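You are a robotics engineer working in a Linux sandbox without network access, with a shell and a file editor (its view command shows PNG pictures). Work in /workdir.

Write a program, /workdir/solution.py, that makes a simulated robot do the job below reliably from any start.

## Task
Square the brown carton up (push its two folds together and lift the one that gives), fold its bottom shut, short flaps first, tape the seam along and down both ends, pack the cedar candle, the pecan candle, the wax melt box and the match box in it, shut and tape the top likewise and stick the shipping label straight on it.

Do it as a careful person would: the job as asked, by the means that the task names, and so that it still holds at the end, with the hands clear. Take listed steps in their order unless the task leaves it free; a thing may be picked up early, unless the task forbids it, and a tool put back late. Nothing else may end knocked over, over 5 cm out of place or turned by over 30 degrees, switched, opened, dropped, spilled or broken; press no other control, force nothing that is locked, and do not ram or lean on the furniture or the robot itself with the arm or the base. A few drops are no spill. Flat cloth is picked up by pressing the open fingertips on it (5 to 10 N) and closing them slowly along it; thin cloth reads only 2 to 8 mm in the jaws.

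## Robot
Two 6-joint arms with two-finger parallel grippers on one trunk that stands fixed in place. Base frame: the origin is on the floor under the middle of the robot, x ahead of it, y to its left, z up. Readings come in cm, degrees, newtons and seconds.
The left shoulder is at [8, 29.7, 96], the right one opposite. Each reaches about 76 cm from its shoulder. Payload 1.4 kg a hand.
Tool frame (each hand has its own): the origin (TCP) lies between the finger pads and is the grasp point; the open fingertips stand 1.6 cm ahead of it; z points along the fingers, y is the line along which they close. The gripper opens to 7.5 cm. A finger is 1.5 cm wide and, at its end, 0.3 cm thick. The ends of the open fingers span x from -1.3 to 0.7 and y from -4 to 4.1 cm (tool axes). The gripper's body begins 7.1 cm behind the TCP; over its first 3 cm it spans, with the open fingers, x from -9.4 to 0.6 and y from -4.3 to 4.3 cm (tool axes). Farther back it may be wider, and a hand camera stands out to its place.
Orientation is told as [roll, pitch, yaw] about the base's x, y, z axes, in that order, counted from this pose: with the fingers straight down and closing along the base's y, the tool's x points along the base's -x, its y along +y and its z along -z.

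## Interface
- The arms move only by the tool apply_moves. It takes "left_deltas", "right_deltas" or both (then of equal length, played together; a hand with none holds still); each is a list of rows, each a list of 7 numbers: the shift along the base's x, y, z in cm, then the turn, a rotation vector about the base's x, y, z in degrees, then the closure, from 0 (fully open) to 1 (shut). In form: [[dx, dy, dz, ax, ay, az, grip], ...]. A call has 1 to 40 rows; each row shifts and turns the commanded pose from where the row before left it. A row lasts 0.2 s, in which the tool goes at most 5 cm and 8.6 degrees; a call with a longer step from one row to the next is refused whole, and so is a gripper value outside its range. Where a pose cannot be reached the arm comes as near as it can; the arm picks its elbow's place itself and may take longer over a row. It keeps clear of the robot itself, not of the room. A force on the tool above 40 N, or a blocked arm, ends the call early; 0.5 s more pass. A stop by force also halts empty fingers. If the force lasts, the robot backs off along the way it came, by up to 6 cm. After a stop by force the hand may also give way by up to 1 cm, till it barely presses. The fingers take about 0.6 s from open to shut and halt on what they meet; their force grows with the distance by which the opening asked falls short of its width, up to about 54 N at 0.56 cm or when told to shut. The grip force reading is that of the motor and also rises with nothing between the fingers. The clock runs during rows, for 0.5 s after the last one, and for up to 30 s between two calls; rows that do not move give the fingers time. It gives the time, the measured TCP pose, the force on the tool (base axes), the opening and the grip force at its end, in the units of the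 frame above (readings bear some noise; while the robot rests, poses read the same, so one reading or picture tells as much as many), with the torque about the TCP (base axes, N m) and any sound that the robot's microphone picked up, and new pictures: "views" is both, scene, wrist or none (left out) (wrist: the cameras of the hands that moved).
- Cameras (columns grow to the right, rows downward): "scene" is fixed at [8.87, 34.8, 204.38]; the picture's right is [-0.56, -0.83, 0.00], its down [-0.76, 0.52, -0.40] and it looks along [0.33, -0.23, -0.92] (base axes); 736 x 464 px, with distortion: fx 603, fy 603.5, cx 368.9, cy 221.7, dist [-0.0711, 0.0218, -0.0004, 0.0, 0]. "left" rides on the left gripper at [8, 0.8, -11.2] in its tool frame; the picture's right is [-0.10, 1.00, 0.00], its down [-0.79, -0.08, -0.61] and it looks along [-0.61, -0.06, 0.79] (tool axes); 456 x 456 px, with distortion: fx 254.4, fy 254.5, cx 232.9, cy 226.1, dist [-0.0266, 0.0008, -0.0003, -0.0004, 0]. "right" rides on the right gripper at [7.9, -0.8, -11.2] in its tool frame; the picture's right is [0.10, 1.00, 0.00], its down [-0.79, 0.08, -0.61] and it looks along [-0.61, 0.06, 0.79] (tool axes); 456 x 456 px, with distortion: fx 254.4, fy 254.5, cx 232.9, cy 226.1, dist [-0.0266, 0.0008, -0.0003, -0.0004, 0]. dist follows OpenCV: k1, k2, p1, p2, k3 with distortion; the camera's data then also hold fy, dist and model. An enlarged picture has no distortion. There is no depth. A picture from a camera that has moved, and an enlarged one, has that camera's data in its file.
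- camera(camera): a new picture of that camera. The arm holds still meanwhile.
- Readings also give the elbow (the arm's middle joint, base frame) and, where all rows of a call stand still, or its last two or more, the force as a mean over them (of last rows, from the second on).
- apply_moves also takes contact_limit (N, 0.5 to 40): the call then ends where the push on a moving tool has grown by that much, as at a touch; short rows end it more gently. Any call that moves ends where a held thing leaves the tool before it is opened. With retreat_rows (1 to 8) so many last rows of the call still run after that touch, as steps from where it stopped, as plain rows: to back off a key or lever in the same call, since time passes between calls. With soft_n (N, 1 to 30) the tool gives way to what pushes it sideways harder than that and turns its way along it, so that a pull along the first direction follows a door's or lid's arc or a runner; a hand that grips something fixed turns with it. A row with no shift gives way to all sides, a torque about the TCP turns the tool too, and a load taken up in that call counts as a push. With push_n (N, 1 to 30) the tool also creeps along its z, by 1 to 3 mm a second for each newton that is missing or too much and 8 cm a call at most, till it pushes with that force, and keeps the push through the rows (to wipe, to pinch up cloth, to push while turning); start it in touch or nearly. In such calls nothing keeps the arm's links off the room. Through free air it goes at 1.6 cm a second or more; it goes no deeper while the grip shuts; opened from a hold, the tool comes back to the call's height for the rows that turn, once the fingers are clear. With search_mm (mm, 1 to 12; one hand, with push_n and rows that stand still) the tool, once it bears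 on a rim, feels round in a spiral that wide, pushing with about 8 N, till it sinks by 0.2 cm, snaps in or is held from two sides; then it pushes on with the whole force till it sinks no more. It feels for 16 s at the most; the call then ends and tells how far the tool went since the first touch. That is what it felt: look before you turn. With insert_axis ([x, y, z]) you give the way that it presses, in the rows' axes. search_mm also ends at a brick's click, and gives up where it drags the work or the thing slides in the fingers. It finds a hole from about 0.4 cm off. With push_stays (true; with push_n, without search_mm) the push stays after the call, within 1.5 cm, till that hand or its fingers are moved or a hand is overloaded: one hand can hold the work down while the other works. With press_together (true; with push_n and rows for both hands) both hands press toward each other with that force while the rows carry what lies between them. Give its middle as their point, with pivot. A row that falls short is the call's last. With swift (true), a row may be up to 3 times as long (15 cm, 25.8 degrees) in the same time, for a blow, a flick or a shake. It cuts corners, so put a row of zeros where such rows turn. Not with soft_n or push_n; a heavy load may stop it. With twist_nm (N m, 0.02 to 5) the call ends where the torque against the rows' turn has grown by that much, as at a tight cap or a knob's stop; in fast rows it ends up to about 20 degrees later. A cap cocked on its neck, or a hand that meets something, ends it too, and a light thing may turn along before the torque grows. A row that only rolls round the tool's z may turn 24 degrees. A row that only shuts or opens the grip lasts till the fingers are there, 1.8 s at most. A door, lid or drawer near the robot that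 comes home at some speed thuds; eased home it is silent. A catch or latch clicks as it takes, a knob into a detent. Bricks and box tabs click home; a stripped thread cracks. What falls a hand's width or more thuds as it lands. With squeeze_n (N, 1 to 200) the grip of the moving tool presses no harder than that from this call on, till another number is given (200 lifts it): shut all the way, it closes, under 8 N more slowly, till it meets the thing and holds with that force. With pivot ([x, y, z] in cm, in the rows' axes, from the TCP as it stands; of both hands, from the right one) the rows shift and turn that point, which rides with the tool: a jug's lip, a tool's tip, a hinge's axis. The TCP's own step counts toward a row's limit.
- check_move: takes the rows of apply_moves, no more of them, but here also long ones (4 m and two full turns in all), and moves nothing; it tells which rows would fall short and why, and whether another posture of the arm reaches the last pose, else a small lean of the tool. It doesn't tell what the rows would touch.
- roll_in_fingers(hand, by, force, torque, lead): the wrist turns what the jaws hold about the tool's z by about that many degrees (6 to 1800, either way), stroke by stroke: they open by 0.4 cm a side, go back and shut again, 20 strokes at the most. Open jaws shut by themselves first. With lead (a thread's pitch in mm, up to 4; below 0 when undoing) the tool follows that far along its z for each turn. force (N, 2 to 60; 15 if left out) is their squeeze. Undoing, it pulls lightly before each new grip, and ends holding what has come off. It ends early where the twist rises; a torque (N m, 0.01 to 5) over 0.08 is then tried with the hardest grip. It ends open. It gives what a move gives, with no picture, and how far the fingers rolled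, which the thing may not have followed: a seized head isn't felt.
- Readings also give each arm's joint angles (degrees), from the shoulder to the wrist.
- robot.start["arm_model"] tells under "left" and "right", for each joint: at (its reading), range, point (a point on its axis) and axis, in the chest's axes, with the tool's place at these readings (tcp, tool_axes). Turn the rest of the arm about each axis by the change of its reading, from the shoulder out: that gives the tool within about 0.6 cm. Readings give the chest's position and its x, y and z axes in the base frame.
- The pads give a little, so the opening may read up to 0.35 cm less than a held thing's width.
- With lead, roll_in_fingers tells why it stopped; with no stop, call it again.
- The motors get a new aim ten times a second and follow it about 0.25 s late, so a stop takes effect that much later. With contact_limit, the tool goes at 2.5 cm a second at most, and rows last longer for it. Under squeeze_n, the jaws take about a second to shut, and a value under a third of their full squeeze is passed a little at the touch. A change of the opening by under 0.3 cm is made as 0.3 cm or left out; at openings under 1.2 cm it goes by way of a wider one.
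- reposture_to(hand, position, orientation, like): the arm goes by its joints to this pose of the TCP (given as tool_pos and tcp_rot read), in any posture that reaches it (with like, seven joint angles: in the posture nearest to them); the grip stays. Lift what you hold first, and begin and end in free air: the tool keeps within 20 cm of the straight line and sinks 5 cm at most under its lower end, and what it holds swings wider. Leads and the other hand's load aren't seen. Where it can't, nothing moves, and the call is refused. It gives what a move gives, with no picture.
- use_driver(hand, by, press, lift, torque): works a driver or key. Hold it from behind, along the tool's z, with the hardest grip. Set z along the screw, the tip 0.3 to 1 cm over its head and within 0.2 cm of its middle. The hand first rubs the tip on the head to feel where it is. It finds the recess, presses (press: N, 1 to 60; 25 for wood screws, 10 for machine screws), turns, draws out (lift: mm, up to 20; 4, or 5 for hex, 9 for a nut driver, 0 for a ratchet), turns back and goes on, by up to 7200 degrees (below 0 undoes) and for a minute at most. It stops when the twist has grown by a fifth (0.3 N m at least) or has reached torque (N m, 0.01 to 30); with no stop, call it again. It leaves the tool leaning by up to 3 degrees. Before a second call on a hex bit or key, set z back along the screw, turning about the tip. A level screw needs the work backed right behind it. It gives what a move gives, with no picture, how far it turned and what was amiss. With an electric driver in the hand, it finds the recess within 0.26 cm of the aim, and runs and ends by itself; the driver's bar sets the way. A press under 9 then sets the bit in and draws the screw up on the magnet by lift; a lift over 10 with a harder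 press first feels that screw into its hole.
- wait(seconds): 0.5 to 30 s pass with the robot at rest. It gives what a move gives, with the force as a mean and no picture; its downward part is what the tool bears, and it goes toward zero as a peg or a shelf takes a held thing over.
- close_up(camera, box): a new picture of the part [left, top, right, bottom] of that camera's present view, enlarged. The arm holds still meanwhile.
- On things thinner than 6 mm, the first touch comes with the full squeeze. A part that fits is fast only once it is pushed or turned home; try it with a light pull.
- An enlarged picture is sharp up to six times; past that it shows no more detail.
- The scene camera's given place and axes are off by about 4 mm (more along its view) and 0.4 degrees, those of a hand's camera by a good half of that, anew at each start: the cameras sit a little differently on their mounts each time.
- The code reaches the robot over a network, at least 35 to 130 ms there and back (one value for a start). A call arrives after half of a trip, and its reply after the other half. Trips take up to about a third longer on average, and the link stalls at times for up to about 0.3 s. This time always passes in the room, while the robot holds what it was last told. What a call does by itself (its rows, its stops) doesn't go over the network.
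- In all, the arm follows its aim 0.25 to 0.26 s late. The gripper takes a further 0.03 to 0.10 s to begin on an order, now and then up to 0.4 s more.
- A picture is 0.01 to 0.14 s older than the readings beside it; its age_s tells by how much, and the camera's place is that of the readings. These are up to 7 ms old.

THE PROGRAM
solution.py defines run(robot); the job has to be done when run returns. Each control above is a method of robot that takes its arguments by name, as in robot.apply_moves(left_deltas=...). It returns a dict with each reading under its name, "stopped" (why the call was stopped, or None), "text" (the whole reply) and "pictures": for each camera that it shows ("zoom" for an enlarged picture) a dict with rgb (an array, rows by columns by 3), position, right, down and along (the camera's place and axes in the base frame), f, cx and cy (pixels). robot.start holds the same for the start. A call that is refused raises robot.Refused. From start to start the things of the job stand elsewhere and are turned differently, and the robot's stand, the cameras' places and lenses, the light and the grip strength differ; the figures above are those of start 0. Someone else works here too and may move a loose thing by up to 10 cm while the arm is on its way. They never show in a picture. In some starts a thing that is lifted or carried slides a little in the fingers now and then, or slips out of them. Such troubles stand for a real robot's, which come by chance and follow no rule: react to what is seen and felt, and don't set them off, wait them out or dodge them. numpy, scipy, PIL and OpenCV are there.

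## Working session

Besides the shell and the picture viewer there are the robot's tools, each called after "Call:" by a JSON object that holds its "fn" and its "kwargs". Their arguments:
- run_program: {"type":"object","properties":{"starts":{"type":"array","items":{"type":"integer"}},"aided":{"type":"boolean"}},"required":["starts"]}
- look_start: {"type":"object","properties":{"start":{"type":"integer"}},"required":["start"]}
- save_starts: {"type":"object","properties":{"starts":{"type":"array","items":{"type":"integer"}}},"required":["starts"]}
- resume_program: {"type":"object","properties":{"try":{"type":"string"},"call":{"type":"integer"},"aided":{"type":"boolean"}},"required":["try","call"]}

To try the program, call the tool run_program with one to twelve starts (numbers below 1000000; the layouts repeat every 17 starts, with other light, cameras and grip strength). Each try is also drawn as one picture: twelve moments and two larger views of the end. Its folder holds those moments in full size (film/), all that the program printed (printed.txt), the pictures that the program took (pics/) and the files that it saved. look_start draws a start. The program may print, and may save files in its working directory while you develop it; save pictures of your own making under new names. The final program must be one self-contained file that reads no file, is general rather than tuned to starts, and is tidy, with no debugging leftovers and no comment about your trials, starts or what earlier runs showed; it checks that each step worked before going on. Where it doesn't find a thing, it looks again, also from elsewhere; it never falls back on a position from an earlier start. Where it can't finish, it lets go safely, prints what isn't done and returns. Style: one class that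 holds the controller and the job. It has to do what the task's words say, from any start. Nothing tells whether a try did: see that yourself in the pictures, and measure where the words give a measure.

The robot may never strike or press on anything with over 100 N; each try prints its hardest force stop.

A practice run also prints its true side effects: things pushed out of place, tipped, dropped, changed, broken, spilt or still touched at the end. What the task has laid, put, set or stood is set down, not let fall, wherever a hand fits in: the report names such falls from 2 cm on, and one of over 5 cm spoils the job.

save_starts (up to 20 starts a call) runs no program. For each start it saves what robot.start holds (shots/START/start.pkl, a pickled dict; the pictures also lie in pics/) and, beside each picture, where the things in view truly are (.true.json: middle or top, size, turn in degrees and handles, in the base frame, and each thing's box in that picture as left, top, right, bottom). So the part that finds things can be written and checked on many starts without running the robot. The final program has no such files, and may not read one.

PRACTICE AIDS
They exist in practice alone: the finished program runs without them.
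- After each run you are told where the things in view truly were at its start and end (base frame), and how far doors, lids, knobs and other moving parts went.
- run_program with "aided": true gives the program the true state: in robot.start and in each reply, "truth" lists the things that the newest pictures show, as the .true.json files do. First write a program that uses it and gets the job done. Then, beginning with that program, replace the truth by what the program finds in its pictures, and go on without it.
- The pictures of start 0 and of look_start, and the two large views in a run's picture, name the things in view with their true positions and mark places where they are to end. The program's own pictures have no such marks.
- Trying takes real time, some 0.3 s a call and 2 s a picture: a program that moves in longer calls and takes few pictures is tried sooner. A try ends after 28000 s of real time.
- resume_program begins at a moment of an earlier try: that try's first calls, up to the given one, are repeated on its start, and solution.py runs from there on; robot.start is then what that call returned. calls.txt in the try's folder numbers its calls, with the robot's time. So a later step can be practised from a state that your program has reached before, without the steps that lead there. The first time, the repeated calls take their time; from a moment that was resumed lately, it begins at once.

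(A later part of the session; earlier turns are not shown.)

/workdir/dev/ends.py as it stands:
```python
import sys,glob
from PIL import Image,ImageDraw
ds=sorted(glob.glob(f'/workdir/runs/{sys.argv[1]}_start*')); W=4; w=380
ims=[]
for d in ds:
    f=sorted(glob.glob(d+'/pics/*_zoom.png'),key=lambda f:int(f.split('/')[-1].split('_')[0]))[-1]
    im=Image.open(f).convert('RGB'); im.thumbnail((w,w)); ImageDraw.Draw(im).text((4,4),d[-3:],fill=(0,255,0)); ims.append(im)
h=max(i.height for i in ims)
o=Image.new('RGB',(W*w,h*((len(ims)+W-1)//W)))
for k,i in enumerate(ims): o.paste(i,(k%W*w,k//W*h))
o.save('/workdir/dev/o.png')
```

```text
truly, parts that move: brown carton left bottom flap turns from 90 (shut) to 0 (open) degrees: 0 at the start, -0.1 to 172 on the way, 89.7 at the end; brown carton left wall turns from 90 (shut) to 0 (open) degrees: 2 at the start, 2 to 135 on the way, 89.6 at the end; brown carton left top flap turns from 90 (shut) to 0 (open) degrees: 0 at the start, 0 to 161.3 on the way, 90 at the end; brown carton right bottom flap turns from 90 (shut) to 0 (open) degrees: -0 at the start, -0 to 172 on the way, 89.7 at the end; brown carton front bottom flap turns from 90 (shut) to 0 (open) degrees: 0 at the start, 0 to 90.4 on the way, 90 at the end; brown carton back bottom flap turns from 90 (shut) to 0 (open) degrees: 0 at the start, -0.7 to 90.4 on the way, 90 at the end; brown carton back wall turns from 90 (shut) to 0 (open) degrees: 178 at the start, 45 to 178 on the way, 90.4 at the end; brown carton back top flap turns from 90 (shut) to 0 (open) degrees: 0 at the start, -0.5 to 90.6 on the way, 90.3 at the end
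The carton is packed, taped and labelled.

start 287: the program ran to its end; ended at 1621 s after 790 calls; force stops 0; side effects: none; picture: runs/121_start287/film.png
truly, at the start (base frame, cm): brown carton middle [42.7, 1.0, 76.2], turned -66.0 degrees; cedar candle middle [41.2, 21.8, 78.3], turned 88.0 degrees; brown carton inside top [38.6, -0.8, 83.6], turned -66.0 degrees; pecan candle middle [49.2, 30.6, 78.3], turned 88.0 degrees; wax melt box middle [41.2, 30.8, 77.8], turned 88.0 degrees; match box middle [49.2, 21.5, 77.5], turned 88.0 degrees; shipping label middle [46.9, -34.2, 83.5], turned -81.0 degrees; brown carton front bottom flap middle [34.7, -2.6, 76.2], turned to 0.0 degrees (shut 90.0, open 0.0); brown carton left bottom flap middle [33.7, 0.6, 76.8], turned to 0.0 degrees (shut 90.0, open 0.0); brown carton back bottom flap middle [40.5, -15.8, 77.1], turned to 0.0 degrees (shut 90.0, open 0.0); brown carton left wall middle [41.4, 4.0, 76.8], turned to 2.0 degrees (shut 90.0, open 0.0); brown carton back wall middle [48.5, -12.3, 77.1], turned to 178.0 degrees (shut 90.0, open 0.0); teal t-shirt middle [44.1, 63.9, 79.1], its own corners (two of the hem, then the upper outer ends) [[40.9, 62.8, 76.9], [43.5, 62.1, 76.1], [49.9, 55.3, 76.1], [41.4, 73.9, 76.2]], the middle of its top edge [48.5, 65.6, 76.2], 21% lying open; brown carton left top flap middle [49.0, 7.3, 76.8], turned to 0.0 degrees (shut 90.0, open 0.0); brown carton front top flap middle [50.7, 4.5, 76.2], turned to 0.0 degrees (shut 90.0, open 0.0); brown carton back top flap middle [56.6, -8.7, 77.1], turned to 0.0 degrees (shut 90.0, open 0.0)
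truly, at the end (base frame, cm): brown carton middle [47.8, -8.0, 81.2], turned -147.0 degrees; shipping label middle [42.2, 0.3, 86.5], turned -56.0 degrees; label feeder middle [49.4, -33.8, 79.7], turned -81.0 degrees; order tray middle [45.3, 26.2, 76.6], turned 88.0 degrees; red tape gun middle [50.3, 44.4, 78.9], turned 2.0 degrees; brown carton right wall middle [34.8, -7.6, 81.2], turned to 89.7 degrees (shut 90.0, open 0.0); brown carton right top flap middle [37.9, -5.6, 85.9], turned to 90.0 degrees (shut 90.0, open 0.0); teal t-shirt middle [44.1, 63.9, 79.0], its own corners (two of the hem, then the upper outer ends) [[40.9, 62.8, 76.9], [43.5, 62.1, 76.1], [49.9, 55.3, 76.1], [41.4, 73.9, 76.2]], the middle of its top edge [48.5, 65.6, 76.2], 21% lying open; brown carton back wall middle [39.6, 4.4, 81.2], turned to 90.3 degrees (shut 90.0, open 0.0); brown carton front top flap middle [45.8, -4.9, 86.3], turned to 90.3 degrees (shut 90.0, open 0.0); brown carton back top flap middle [41.7, 1.3, 86.3], turned to 90.3 degrees (shut 90.0, open 0.0); brown carton right bottom flap middle [37.9, -5.6, 76.5], turned to 89.7 degrees (shut 90.0, open 0.0); brown carton left top flap middle [49.6, 2.0, 85.9], turned to 90.0 degrees (shut 90.0, open 0.0)
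truly, parts that move: brown carton front bottom flap turns from 90 (shut) to 0 (open) degrees: 0 at the start, 0 to 90.4 on the way, 90 at the end; brown carton left bottom flap turns from 90 (shut) to 0 (open) degrees: 0 at the start, -0.9 to 172 on the way, 89.7 at the end; brown carton back bottom flap turns from 90 (shut) to 0 (open) degrees: 0 at the start, 0 to 90.4 on the way, 90 at the end; brown carton left wall turns from 90 (shut) to 0 (open) degrees: 2 at the start, 2 to 135 on the way, 89.7 at the end; brown carton back wall turns from 90 (shut) to 0 (open) degrees: 178 at the start, 45 to 178 on the way, 90.3 at the end; brown carton left top flap turns from 90 (shut) to 0 (open) degrees: 0 at the start, -2 to 161.2 on the way, 90 at the end; brown carton front top flap turns from 90 (shut) to 0 (open) degrees: 0 at the start, -2.8 to 90.6 on the way, 90.3 at the end; brown carton back top flap turns from 90 (shut) to 0 (open) degrees: 0 at the start, -0.4 to 90.6 on the way, 90.3 at the end
Could not tape the bottom: the tape gun slipped out of the fingers.
Could not tape the top: the tape gun has slid in the fingers.
The carton is packed, taped and labelled.

start 288: the program ran to its end; ended at 1518 s after 744 calls; force stops 0; side effects: none; picture: runs/121_start288/film.png
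truly, at the start (base frame, cm): cedar candle middle [57.5, 44.5, 78.3], turned -90.0 degrees; brown carton inside top [42.0, 17.2, 83.6], turned -90.0 degrees; pecan candle middle [49.7, 35.5, 78.3], turned -90.0 degrees; wax melt box middle [57.7, 35.5, 77.8], turned -90.0 degrees; match box middle [49.5, 44.6, 77.5], turned -90.0 degrees; shipping label middle [50.9, -19.5, 83.5], turned -90.0 degrees; brown carton back bottom flap middle [37.7, 2.7, 77.1], turned to 0.0 degrees (shut 90.0, open 0.0); brown carton back wall middle [46.5, 2.7, 77.1], turned to 178.0 degrees (shut 90.0, open 0.0); brown carton front bottom flap middle [37.7, 17.2, 76.2], turned to 0.0 degrees (shut 90.0, open 0.0); brown carton left bottom flap middle [38.1, 20.5, 76.8], turned to 0.0 degrees (shut 90.0, open 0.0); brown carton back top flap middle [55.3, 2.7, 77.1], turned to 0.0 degrees (shut 90.0, open 0.0); brown carton left wall middle [46.5, 20.5, 76.8], turned to 2.0 degrees (shut 90.0, open 0.0); label feeder middle [53.5, -19.5, 79.7], turned -90.0 degrees; brown carton front top flap middle [55.3, 17.2, 76.2], turned to 0.0 degrees (shut 90.0, open 0.0); red tape gun middle [50.0, 58.5, 78.9], turned 0.0 degrees; brown carton left top flap middle [54.9, 20.5, 76.8], turned to 0.0 degrees (shut 90.0, open 0.0)
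truly, at the end (base frame, cm): brown carton middle [48.0, -7.1, 81.2], turned -145.0 degrees; shipping label middle [42.1, 1.0, 86.5], turned -55.0 degrees; order tray middle [53.6, 40.0, 76.6], turned -90.0 degrees; brown carton right wall middle [34.8, -7.1, 81.2], turned to 88.7 degrees (shut 90.0, open 0.0); brown carton right top flap middle [37.8, -5.0, 85.9], turned to 89.9 degrees (shut 90.0, open 0.0); label feeder middle [53.5, -19.5, 79.7], turned -90.0 degrees; red tape gun middle [49.8, 58.4, 78.9], turned 1.0 degrees; brown carton back wall middle [39.2, 5.0, 81.2], turned to 91.3 degrees (shut 90.0, open 0.0); brown carton back top flap middle [41.3, 1.9, 86.3], turned to 90.2 degrees (shut 90.0, open 0.0); brown carton front top flap middle [45.9, -4.0, 86.3], turned to 90.2 degrees (shut 90.0, open 0.0); blunt pencil middle [57.5, -55.1, 76.4], turned -91.0 degrees; brown carton left top flap middle [49.4, 2.9, 85.9], turned to 89.9 degrees (shut 90.0, open 0.0)
truly, parts that move: brown carton back bottom flap turns from 90 (shut) to 0 (open) degrees: 0 at the start, 0 to 90.3 on the way, 90 at the end; brown carton back wall turns from 90 (shut) to 0 (open) degrees: 178 at the start, 45 to 178 on the way, 91.3 at the end; brown carton front bottom flap turns from 90 (shut) to 0 (open) degrees: 0 at the start, 0 to 90.4 on the way, 90 at the end; brown carton left bottom flap turns from 90 (shut) to 0 (open) degrees: 0 at the start, -0.6 to 172 on the way, 89.7 at the end; brown carton back top flap turns from 90 (shut) to 0 (open) degrees: 0 at the start, -0.8 to 90.4 on the way, 90.2 at the end; brown carton left wall turns from 90 (shut) to 0 (open) degrees: 2 at the start, 2 to 135 on the way, 88.7 at the end; brown carton front top flap turns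 from 90 (shut) to 0 (open) degrees: 0 at the start, -2.9 to 90.4 on the way, 90.2 at the end; brown carton left top flap turns from 90 (shut) to 0 (open) degrees: 0 at the start, 0 to 161.4 on the way, 89.9 at the end
The carton is packed, taped and labelled.

start 289: the program ran to its end; ended at 1108 s after 531 calls; force stops 0; side effects: order melts was dropped, not set down; wax melt box was let fall 6 cm into its place; picture: runs/121_start289/film.png
truly, at the start (base frame, cm): brown carton middle [46.5, 7.2, 76.2], turned -90.0 degrees; cedar candle middle [57.5, 34.5, 78.3], turned -90.0 degrees; brown carton inside top [42.0, 7.2, 83.6], turned -90.0 degrees; pecan candle middle [49.7, 25.5, 78.3], turned -90.0 degrees; wax melt box middle [57.7, 25.5, 77.8], turned -90.0 degrees; match box middle [49.5, 34.6, 77.5], turned -90.0 degrees; shipping label middle [50.9, -29.5, 83.5], turned -90.0 degrees; brown carton back bottom flap middle [37.7, -7.3, 77.1], turned to 0.0 degrees (shut 90.0, open 0.0); brown carton front bottom flap middle [37.7, 7.2, 76.2], turned to 0.0 degrees (shut 90.0, open 0.0); brown carton left bottom flap middle [38.1, 10.5, 76.8], turned to 0.0 degrees (shut 90.0, open 0.0); brown carton back wall middle [46.5, -7.3, 77.1], turned to 178.0 degrees (shut 90.0, open 0.0); brown carton left wall middle [46.5, 10.5, 76.8], turned to 2.0 degrees (shut 90.0, open 0.0); brown carton back top flap middle [55.3, -7.3, 77.1], turned to 0.0 degrees (shut 90.0, open 0.0); teal t-shirt middle [44.1, 68.9, 79.1], its own corners (two of the hem, then the upper outer ends) [[40.9, 67.8, 76.9], [43.5, 67.2, 76.1], [49.9, 60.3, 76.1], [41.4, 78.9, 76.2]], the middle of its top edge [48.4, 70.6, 76.2], 21% lying open;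 brown carton front top flap middle [55.3, 7.2, 76.2], turned to 0.0 degrees (shut 90.0, open 0.0); brown carton left top flap middle [54.9, 10.5, 76.8], turned to 0.0 degrees (shut 90.0, open 0.0)
truly, at the end (base frame, cm): brown carton middle [53.7, -10.8, 81.2], turned -128.0 degrees; cedar candle middle [57.5, 34.5, 78.3], turned -90.0 degrees; pecan candle middle [49.7, 25.5, 78.3], turned -90.0 degrees; wax melt box middle [50.5, -10.3, 78.0], turned -128.0 degrees; shipping label middle [50.9, -29.5, 83.5], turned -90.0 degrees; brown carton right top flap middle [41.2, -14.6, 89.6], turned to -1.4 degrees (shut 90.0, open 0.0); brown carton right wall middle [41.2, -14.6, 81.2], turned to 89.9 degrees (shut 90.0, open 0.0); label feeder middle [53.5, -29.5, 79.7], turned -90.0 degrees; brown carton front top flap middle [53.8, -10.8, 90.0], turned to -1.2 degrees (shut 90.0, open 0.0); brown carton back top flap middle [41.9, -1.5, 90.0], turned to -1.5 degrees (shut 90.0, open 0.0); teal t-shirt middle [44.1, 68.9, 79.1], its own corners (two of the hem, then the upper outer ends) [[40.9, 67.8, 76.9], [43.5, 67.2, 76.1], [49.9, 60.3, 76.1], [41.4, 78.9, 76.2]], the middle of its top edge [48.4, 70.6, 76.2], 21% lying open; red tape gun middle [48.0, 47.7, 78.9], turned 0.0 degrees; brown carton back wall middle [42.0, -1.6, 81.2], turned to 90.1 degrees (shut 90.0, open 0.0); brown carton back bottom flap middle [44.9, -3.9, 76.2], turned to 90.2 degrees (shut 90.0, open 0.0)
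truly, parts that move: brown carton back bottom flap turns from 90 (shut) to 0 (open) degrees: 0 at the start, -1.3 to 90.7 on the way, 90.2 at the end; brown carton front bottom flap turns from 90 (shut) to 0 (open) degrees: 0 at the start, 0 to 90.7 on the way, 90.2 at the end; brown carton left bottom flap turns from 90 (shut) to 0 (open) degrees: 0 at the start, -0.8 to 172 on the way, 89.8 at the end; brown carton back wall turns from 90 (shut) to 0 (open) degrees: 178 at the start, 45 to 178 on the way, 90.1 at the end; brown carton left wall turns from 90 (shut) to 0 (open) degrees: 2 at the start, 2 to 135 on the way, 89.9 at the end; brown carton back top flap turns from 90 (shut) to 0 (open) degrees: 0 at the start, -1.8 to 7.2 on the way, -1.5 at the end; brown carton front top flap turns from 90 (shut) to 0 (open) degrees: 0 at the start, -2 to 7.4 on the way, -1.2 at the end; brown carton left top flap turns from 90 (shut) to 0 (open) degrees: 0 at the start, -1.5 to 56.5 on the way, 31.4 at the end
Could not pack the wax melt box: the wax melt box slipped out of the fingers.
Could not pack the wax melt box: the wax melt box is not to be seen.
Could not pack the wax melt box: the wax melt box slipped out of the fingers.
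Could not pack the wax melt box: the left hand cannot reach its next place.
Could not pack the wax melt box: the left hand cannot reach its next place.
Could not pack the wax melt box: the left hand cannot reach its next place.
Not done: pack the wax melt box, pack the cedar candle, pack the pecan candle, fold the top shut, tape the top, put the tape gun back, lay the label on, press the label on
```

```bash
cd /workdir && cmp solution.py bak/solution_121.py && echo same; timeout 40 python3 dev/ends.py 121
```

```text
same
```

View /workdir/dev/o.png

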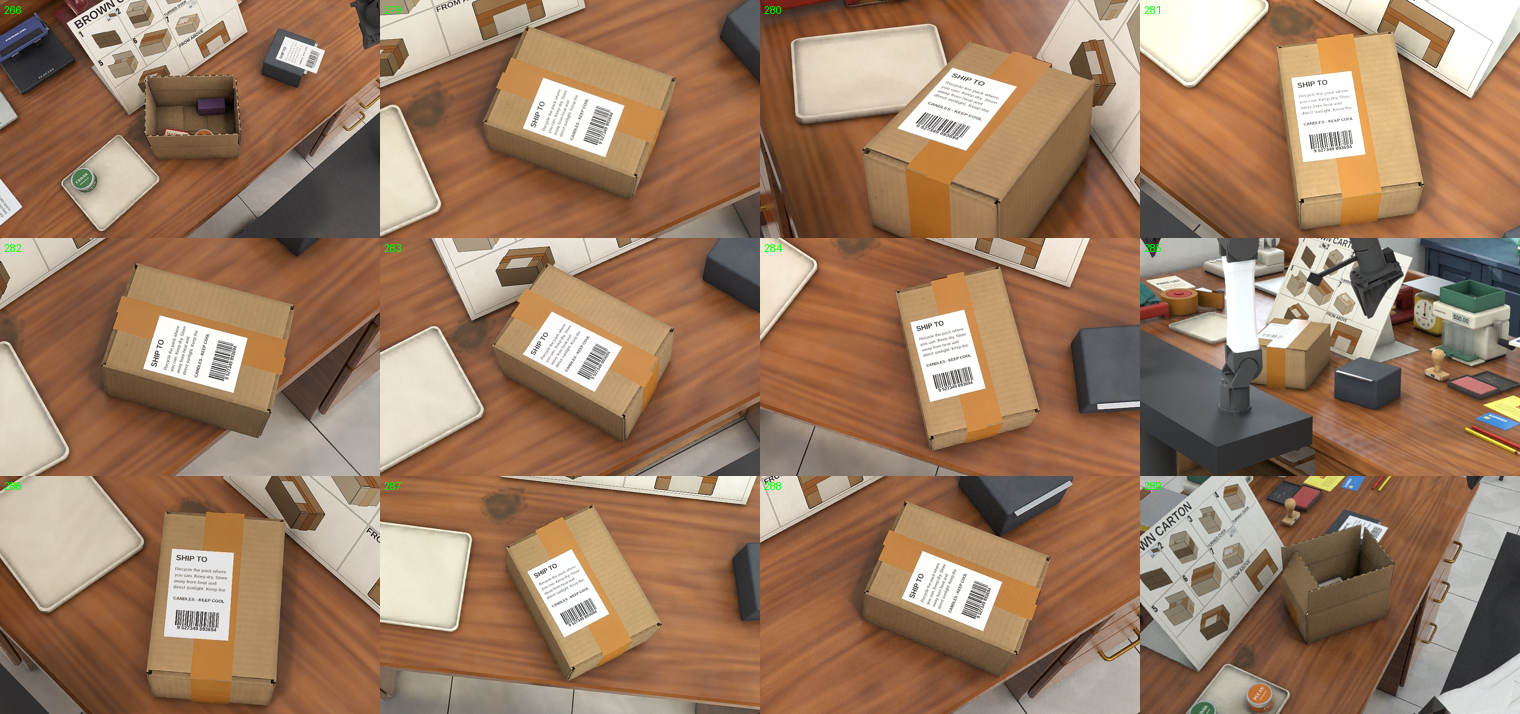

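View /workdir/runs/121_start266/film.png

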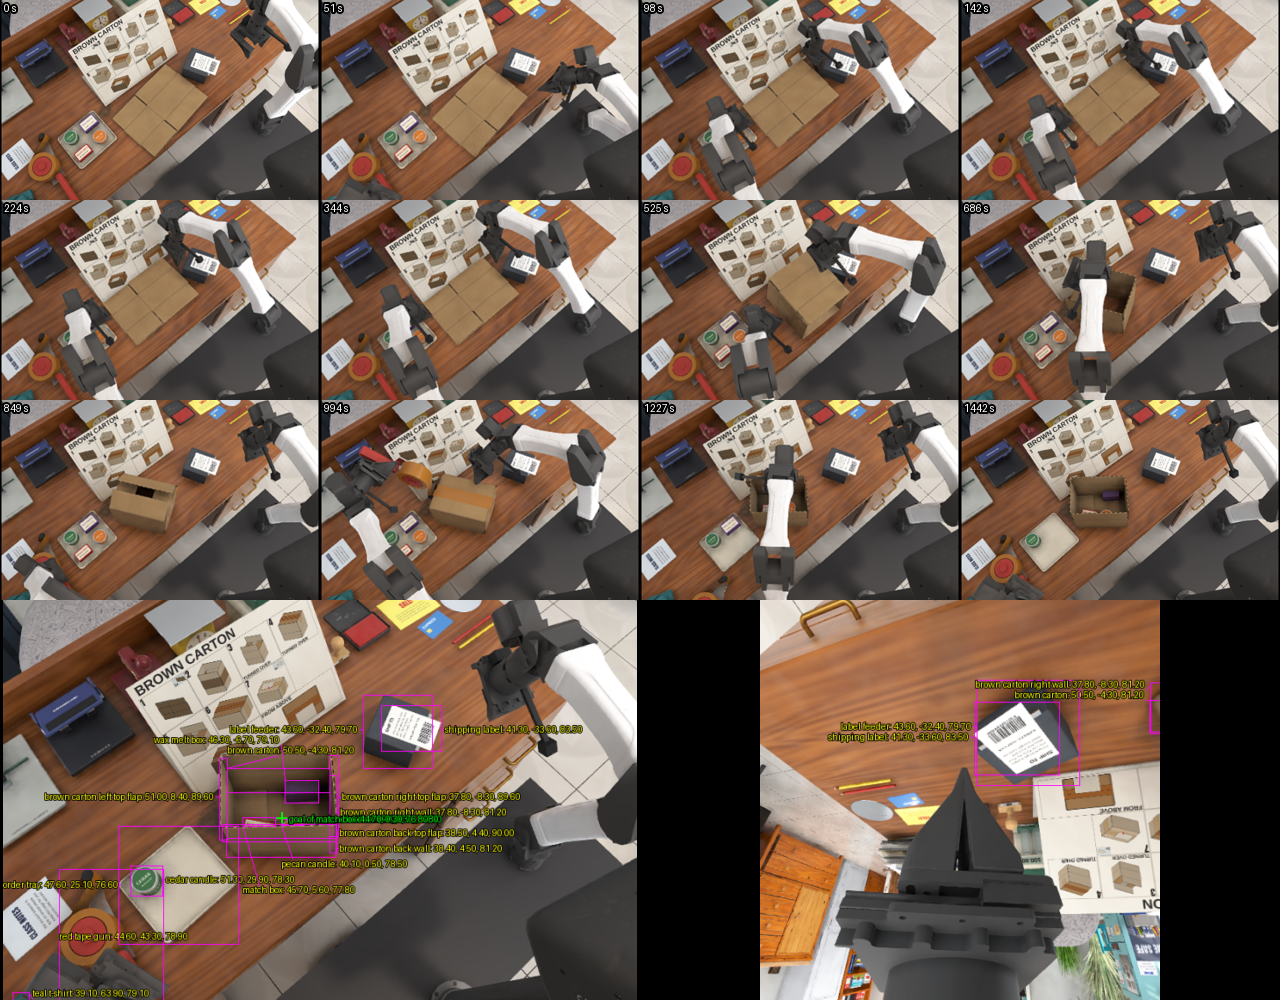

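View /workdir/runs/121_start285/film.png

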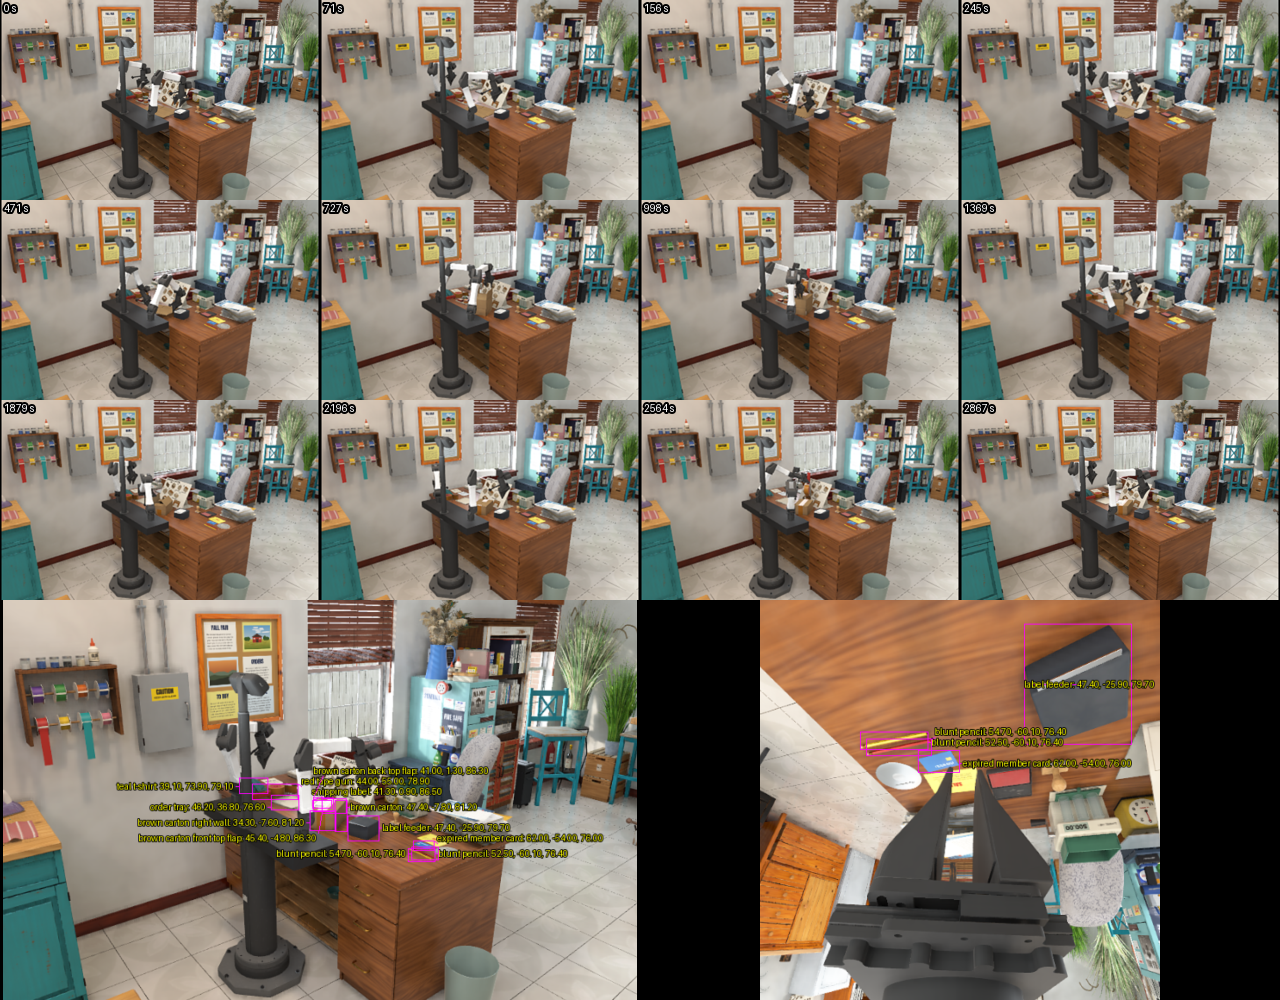

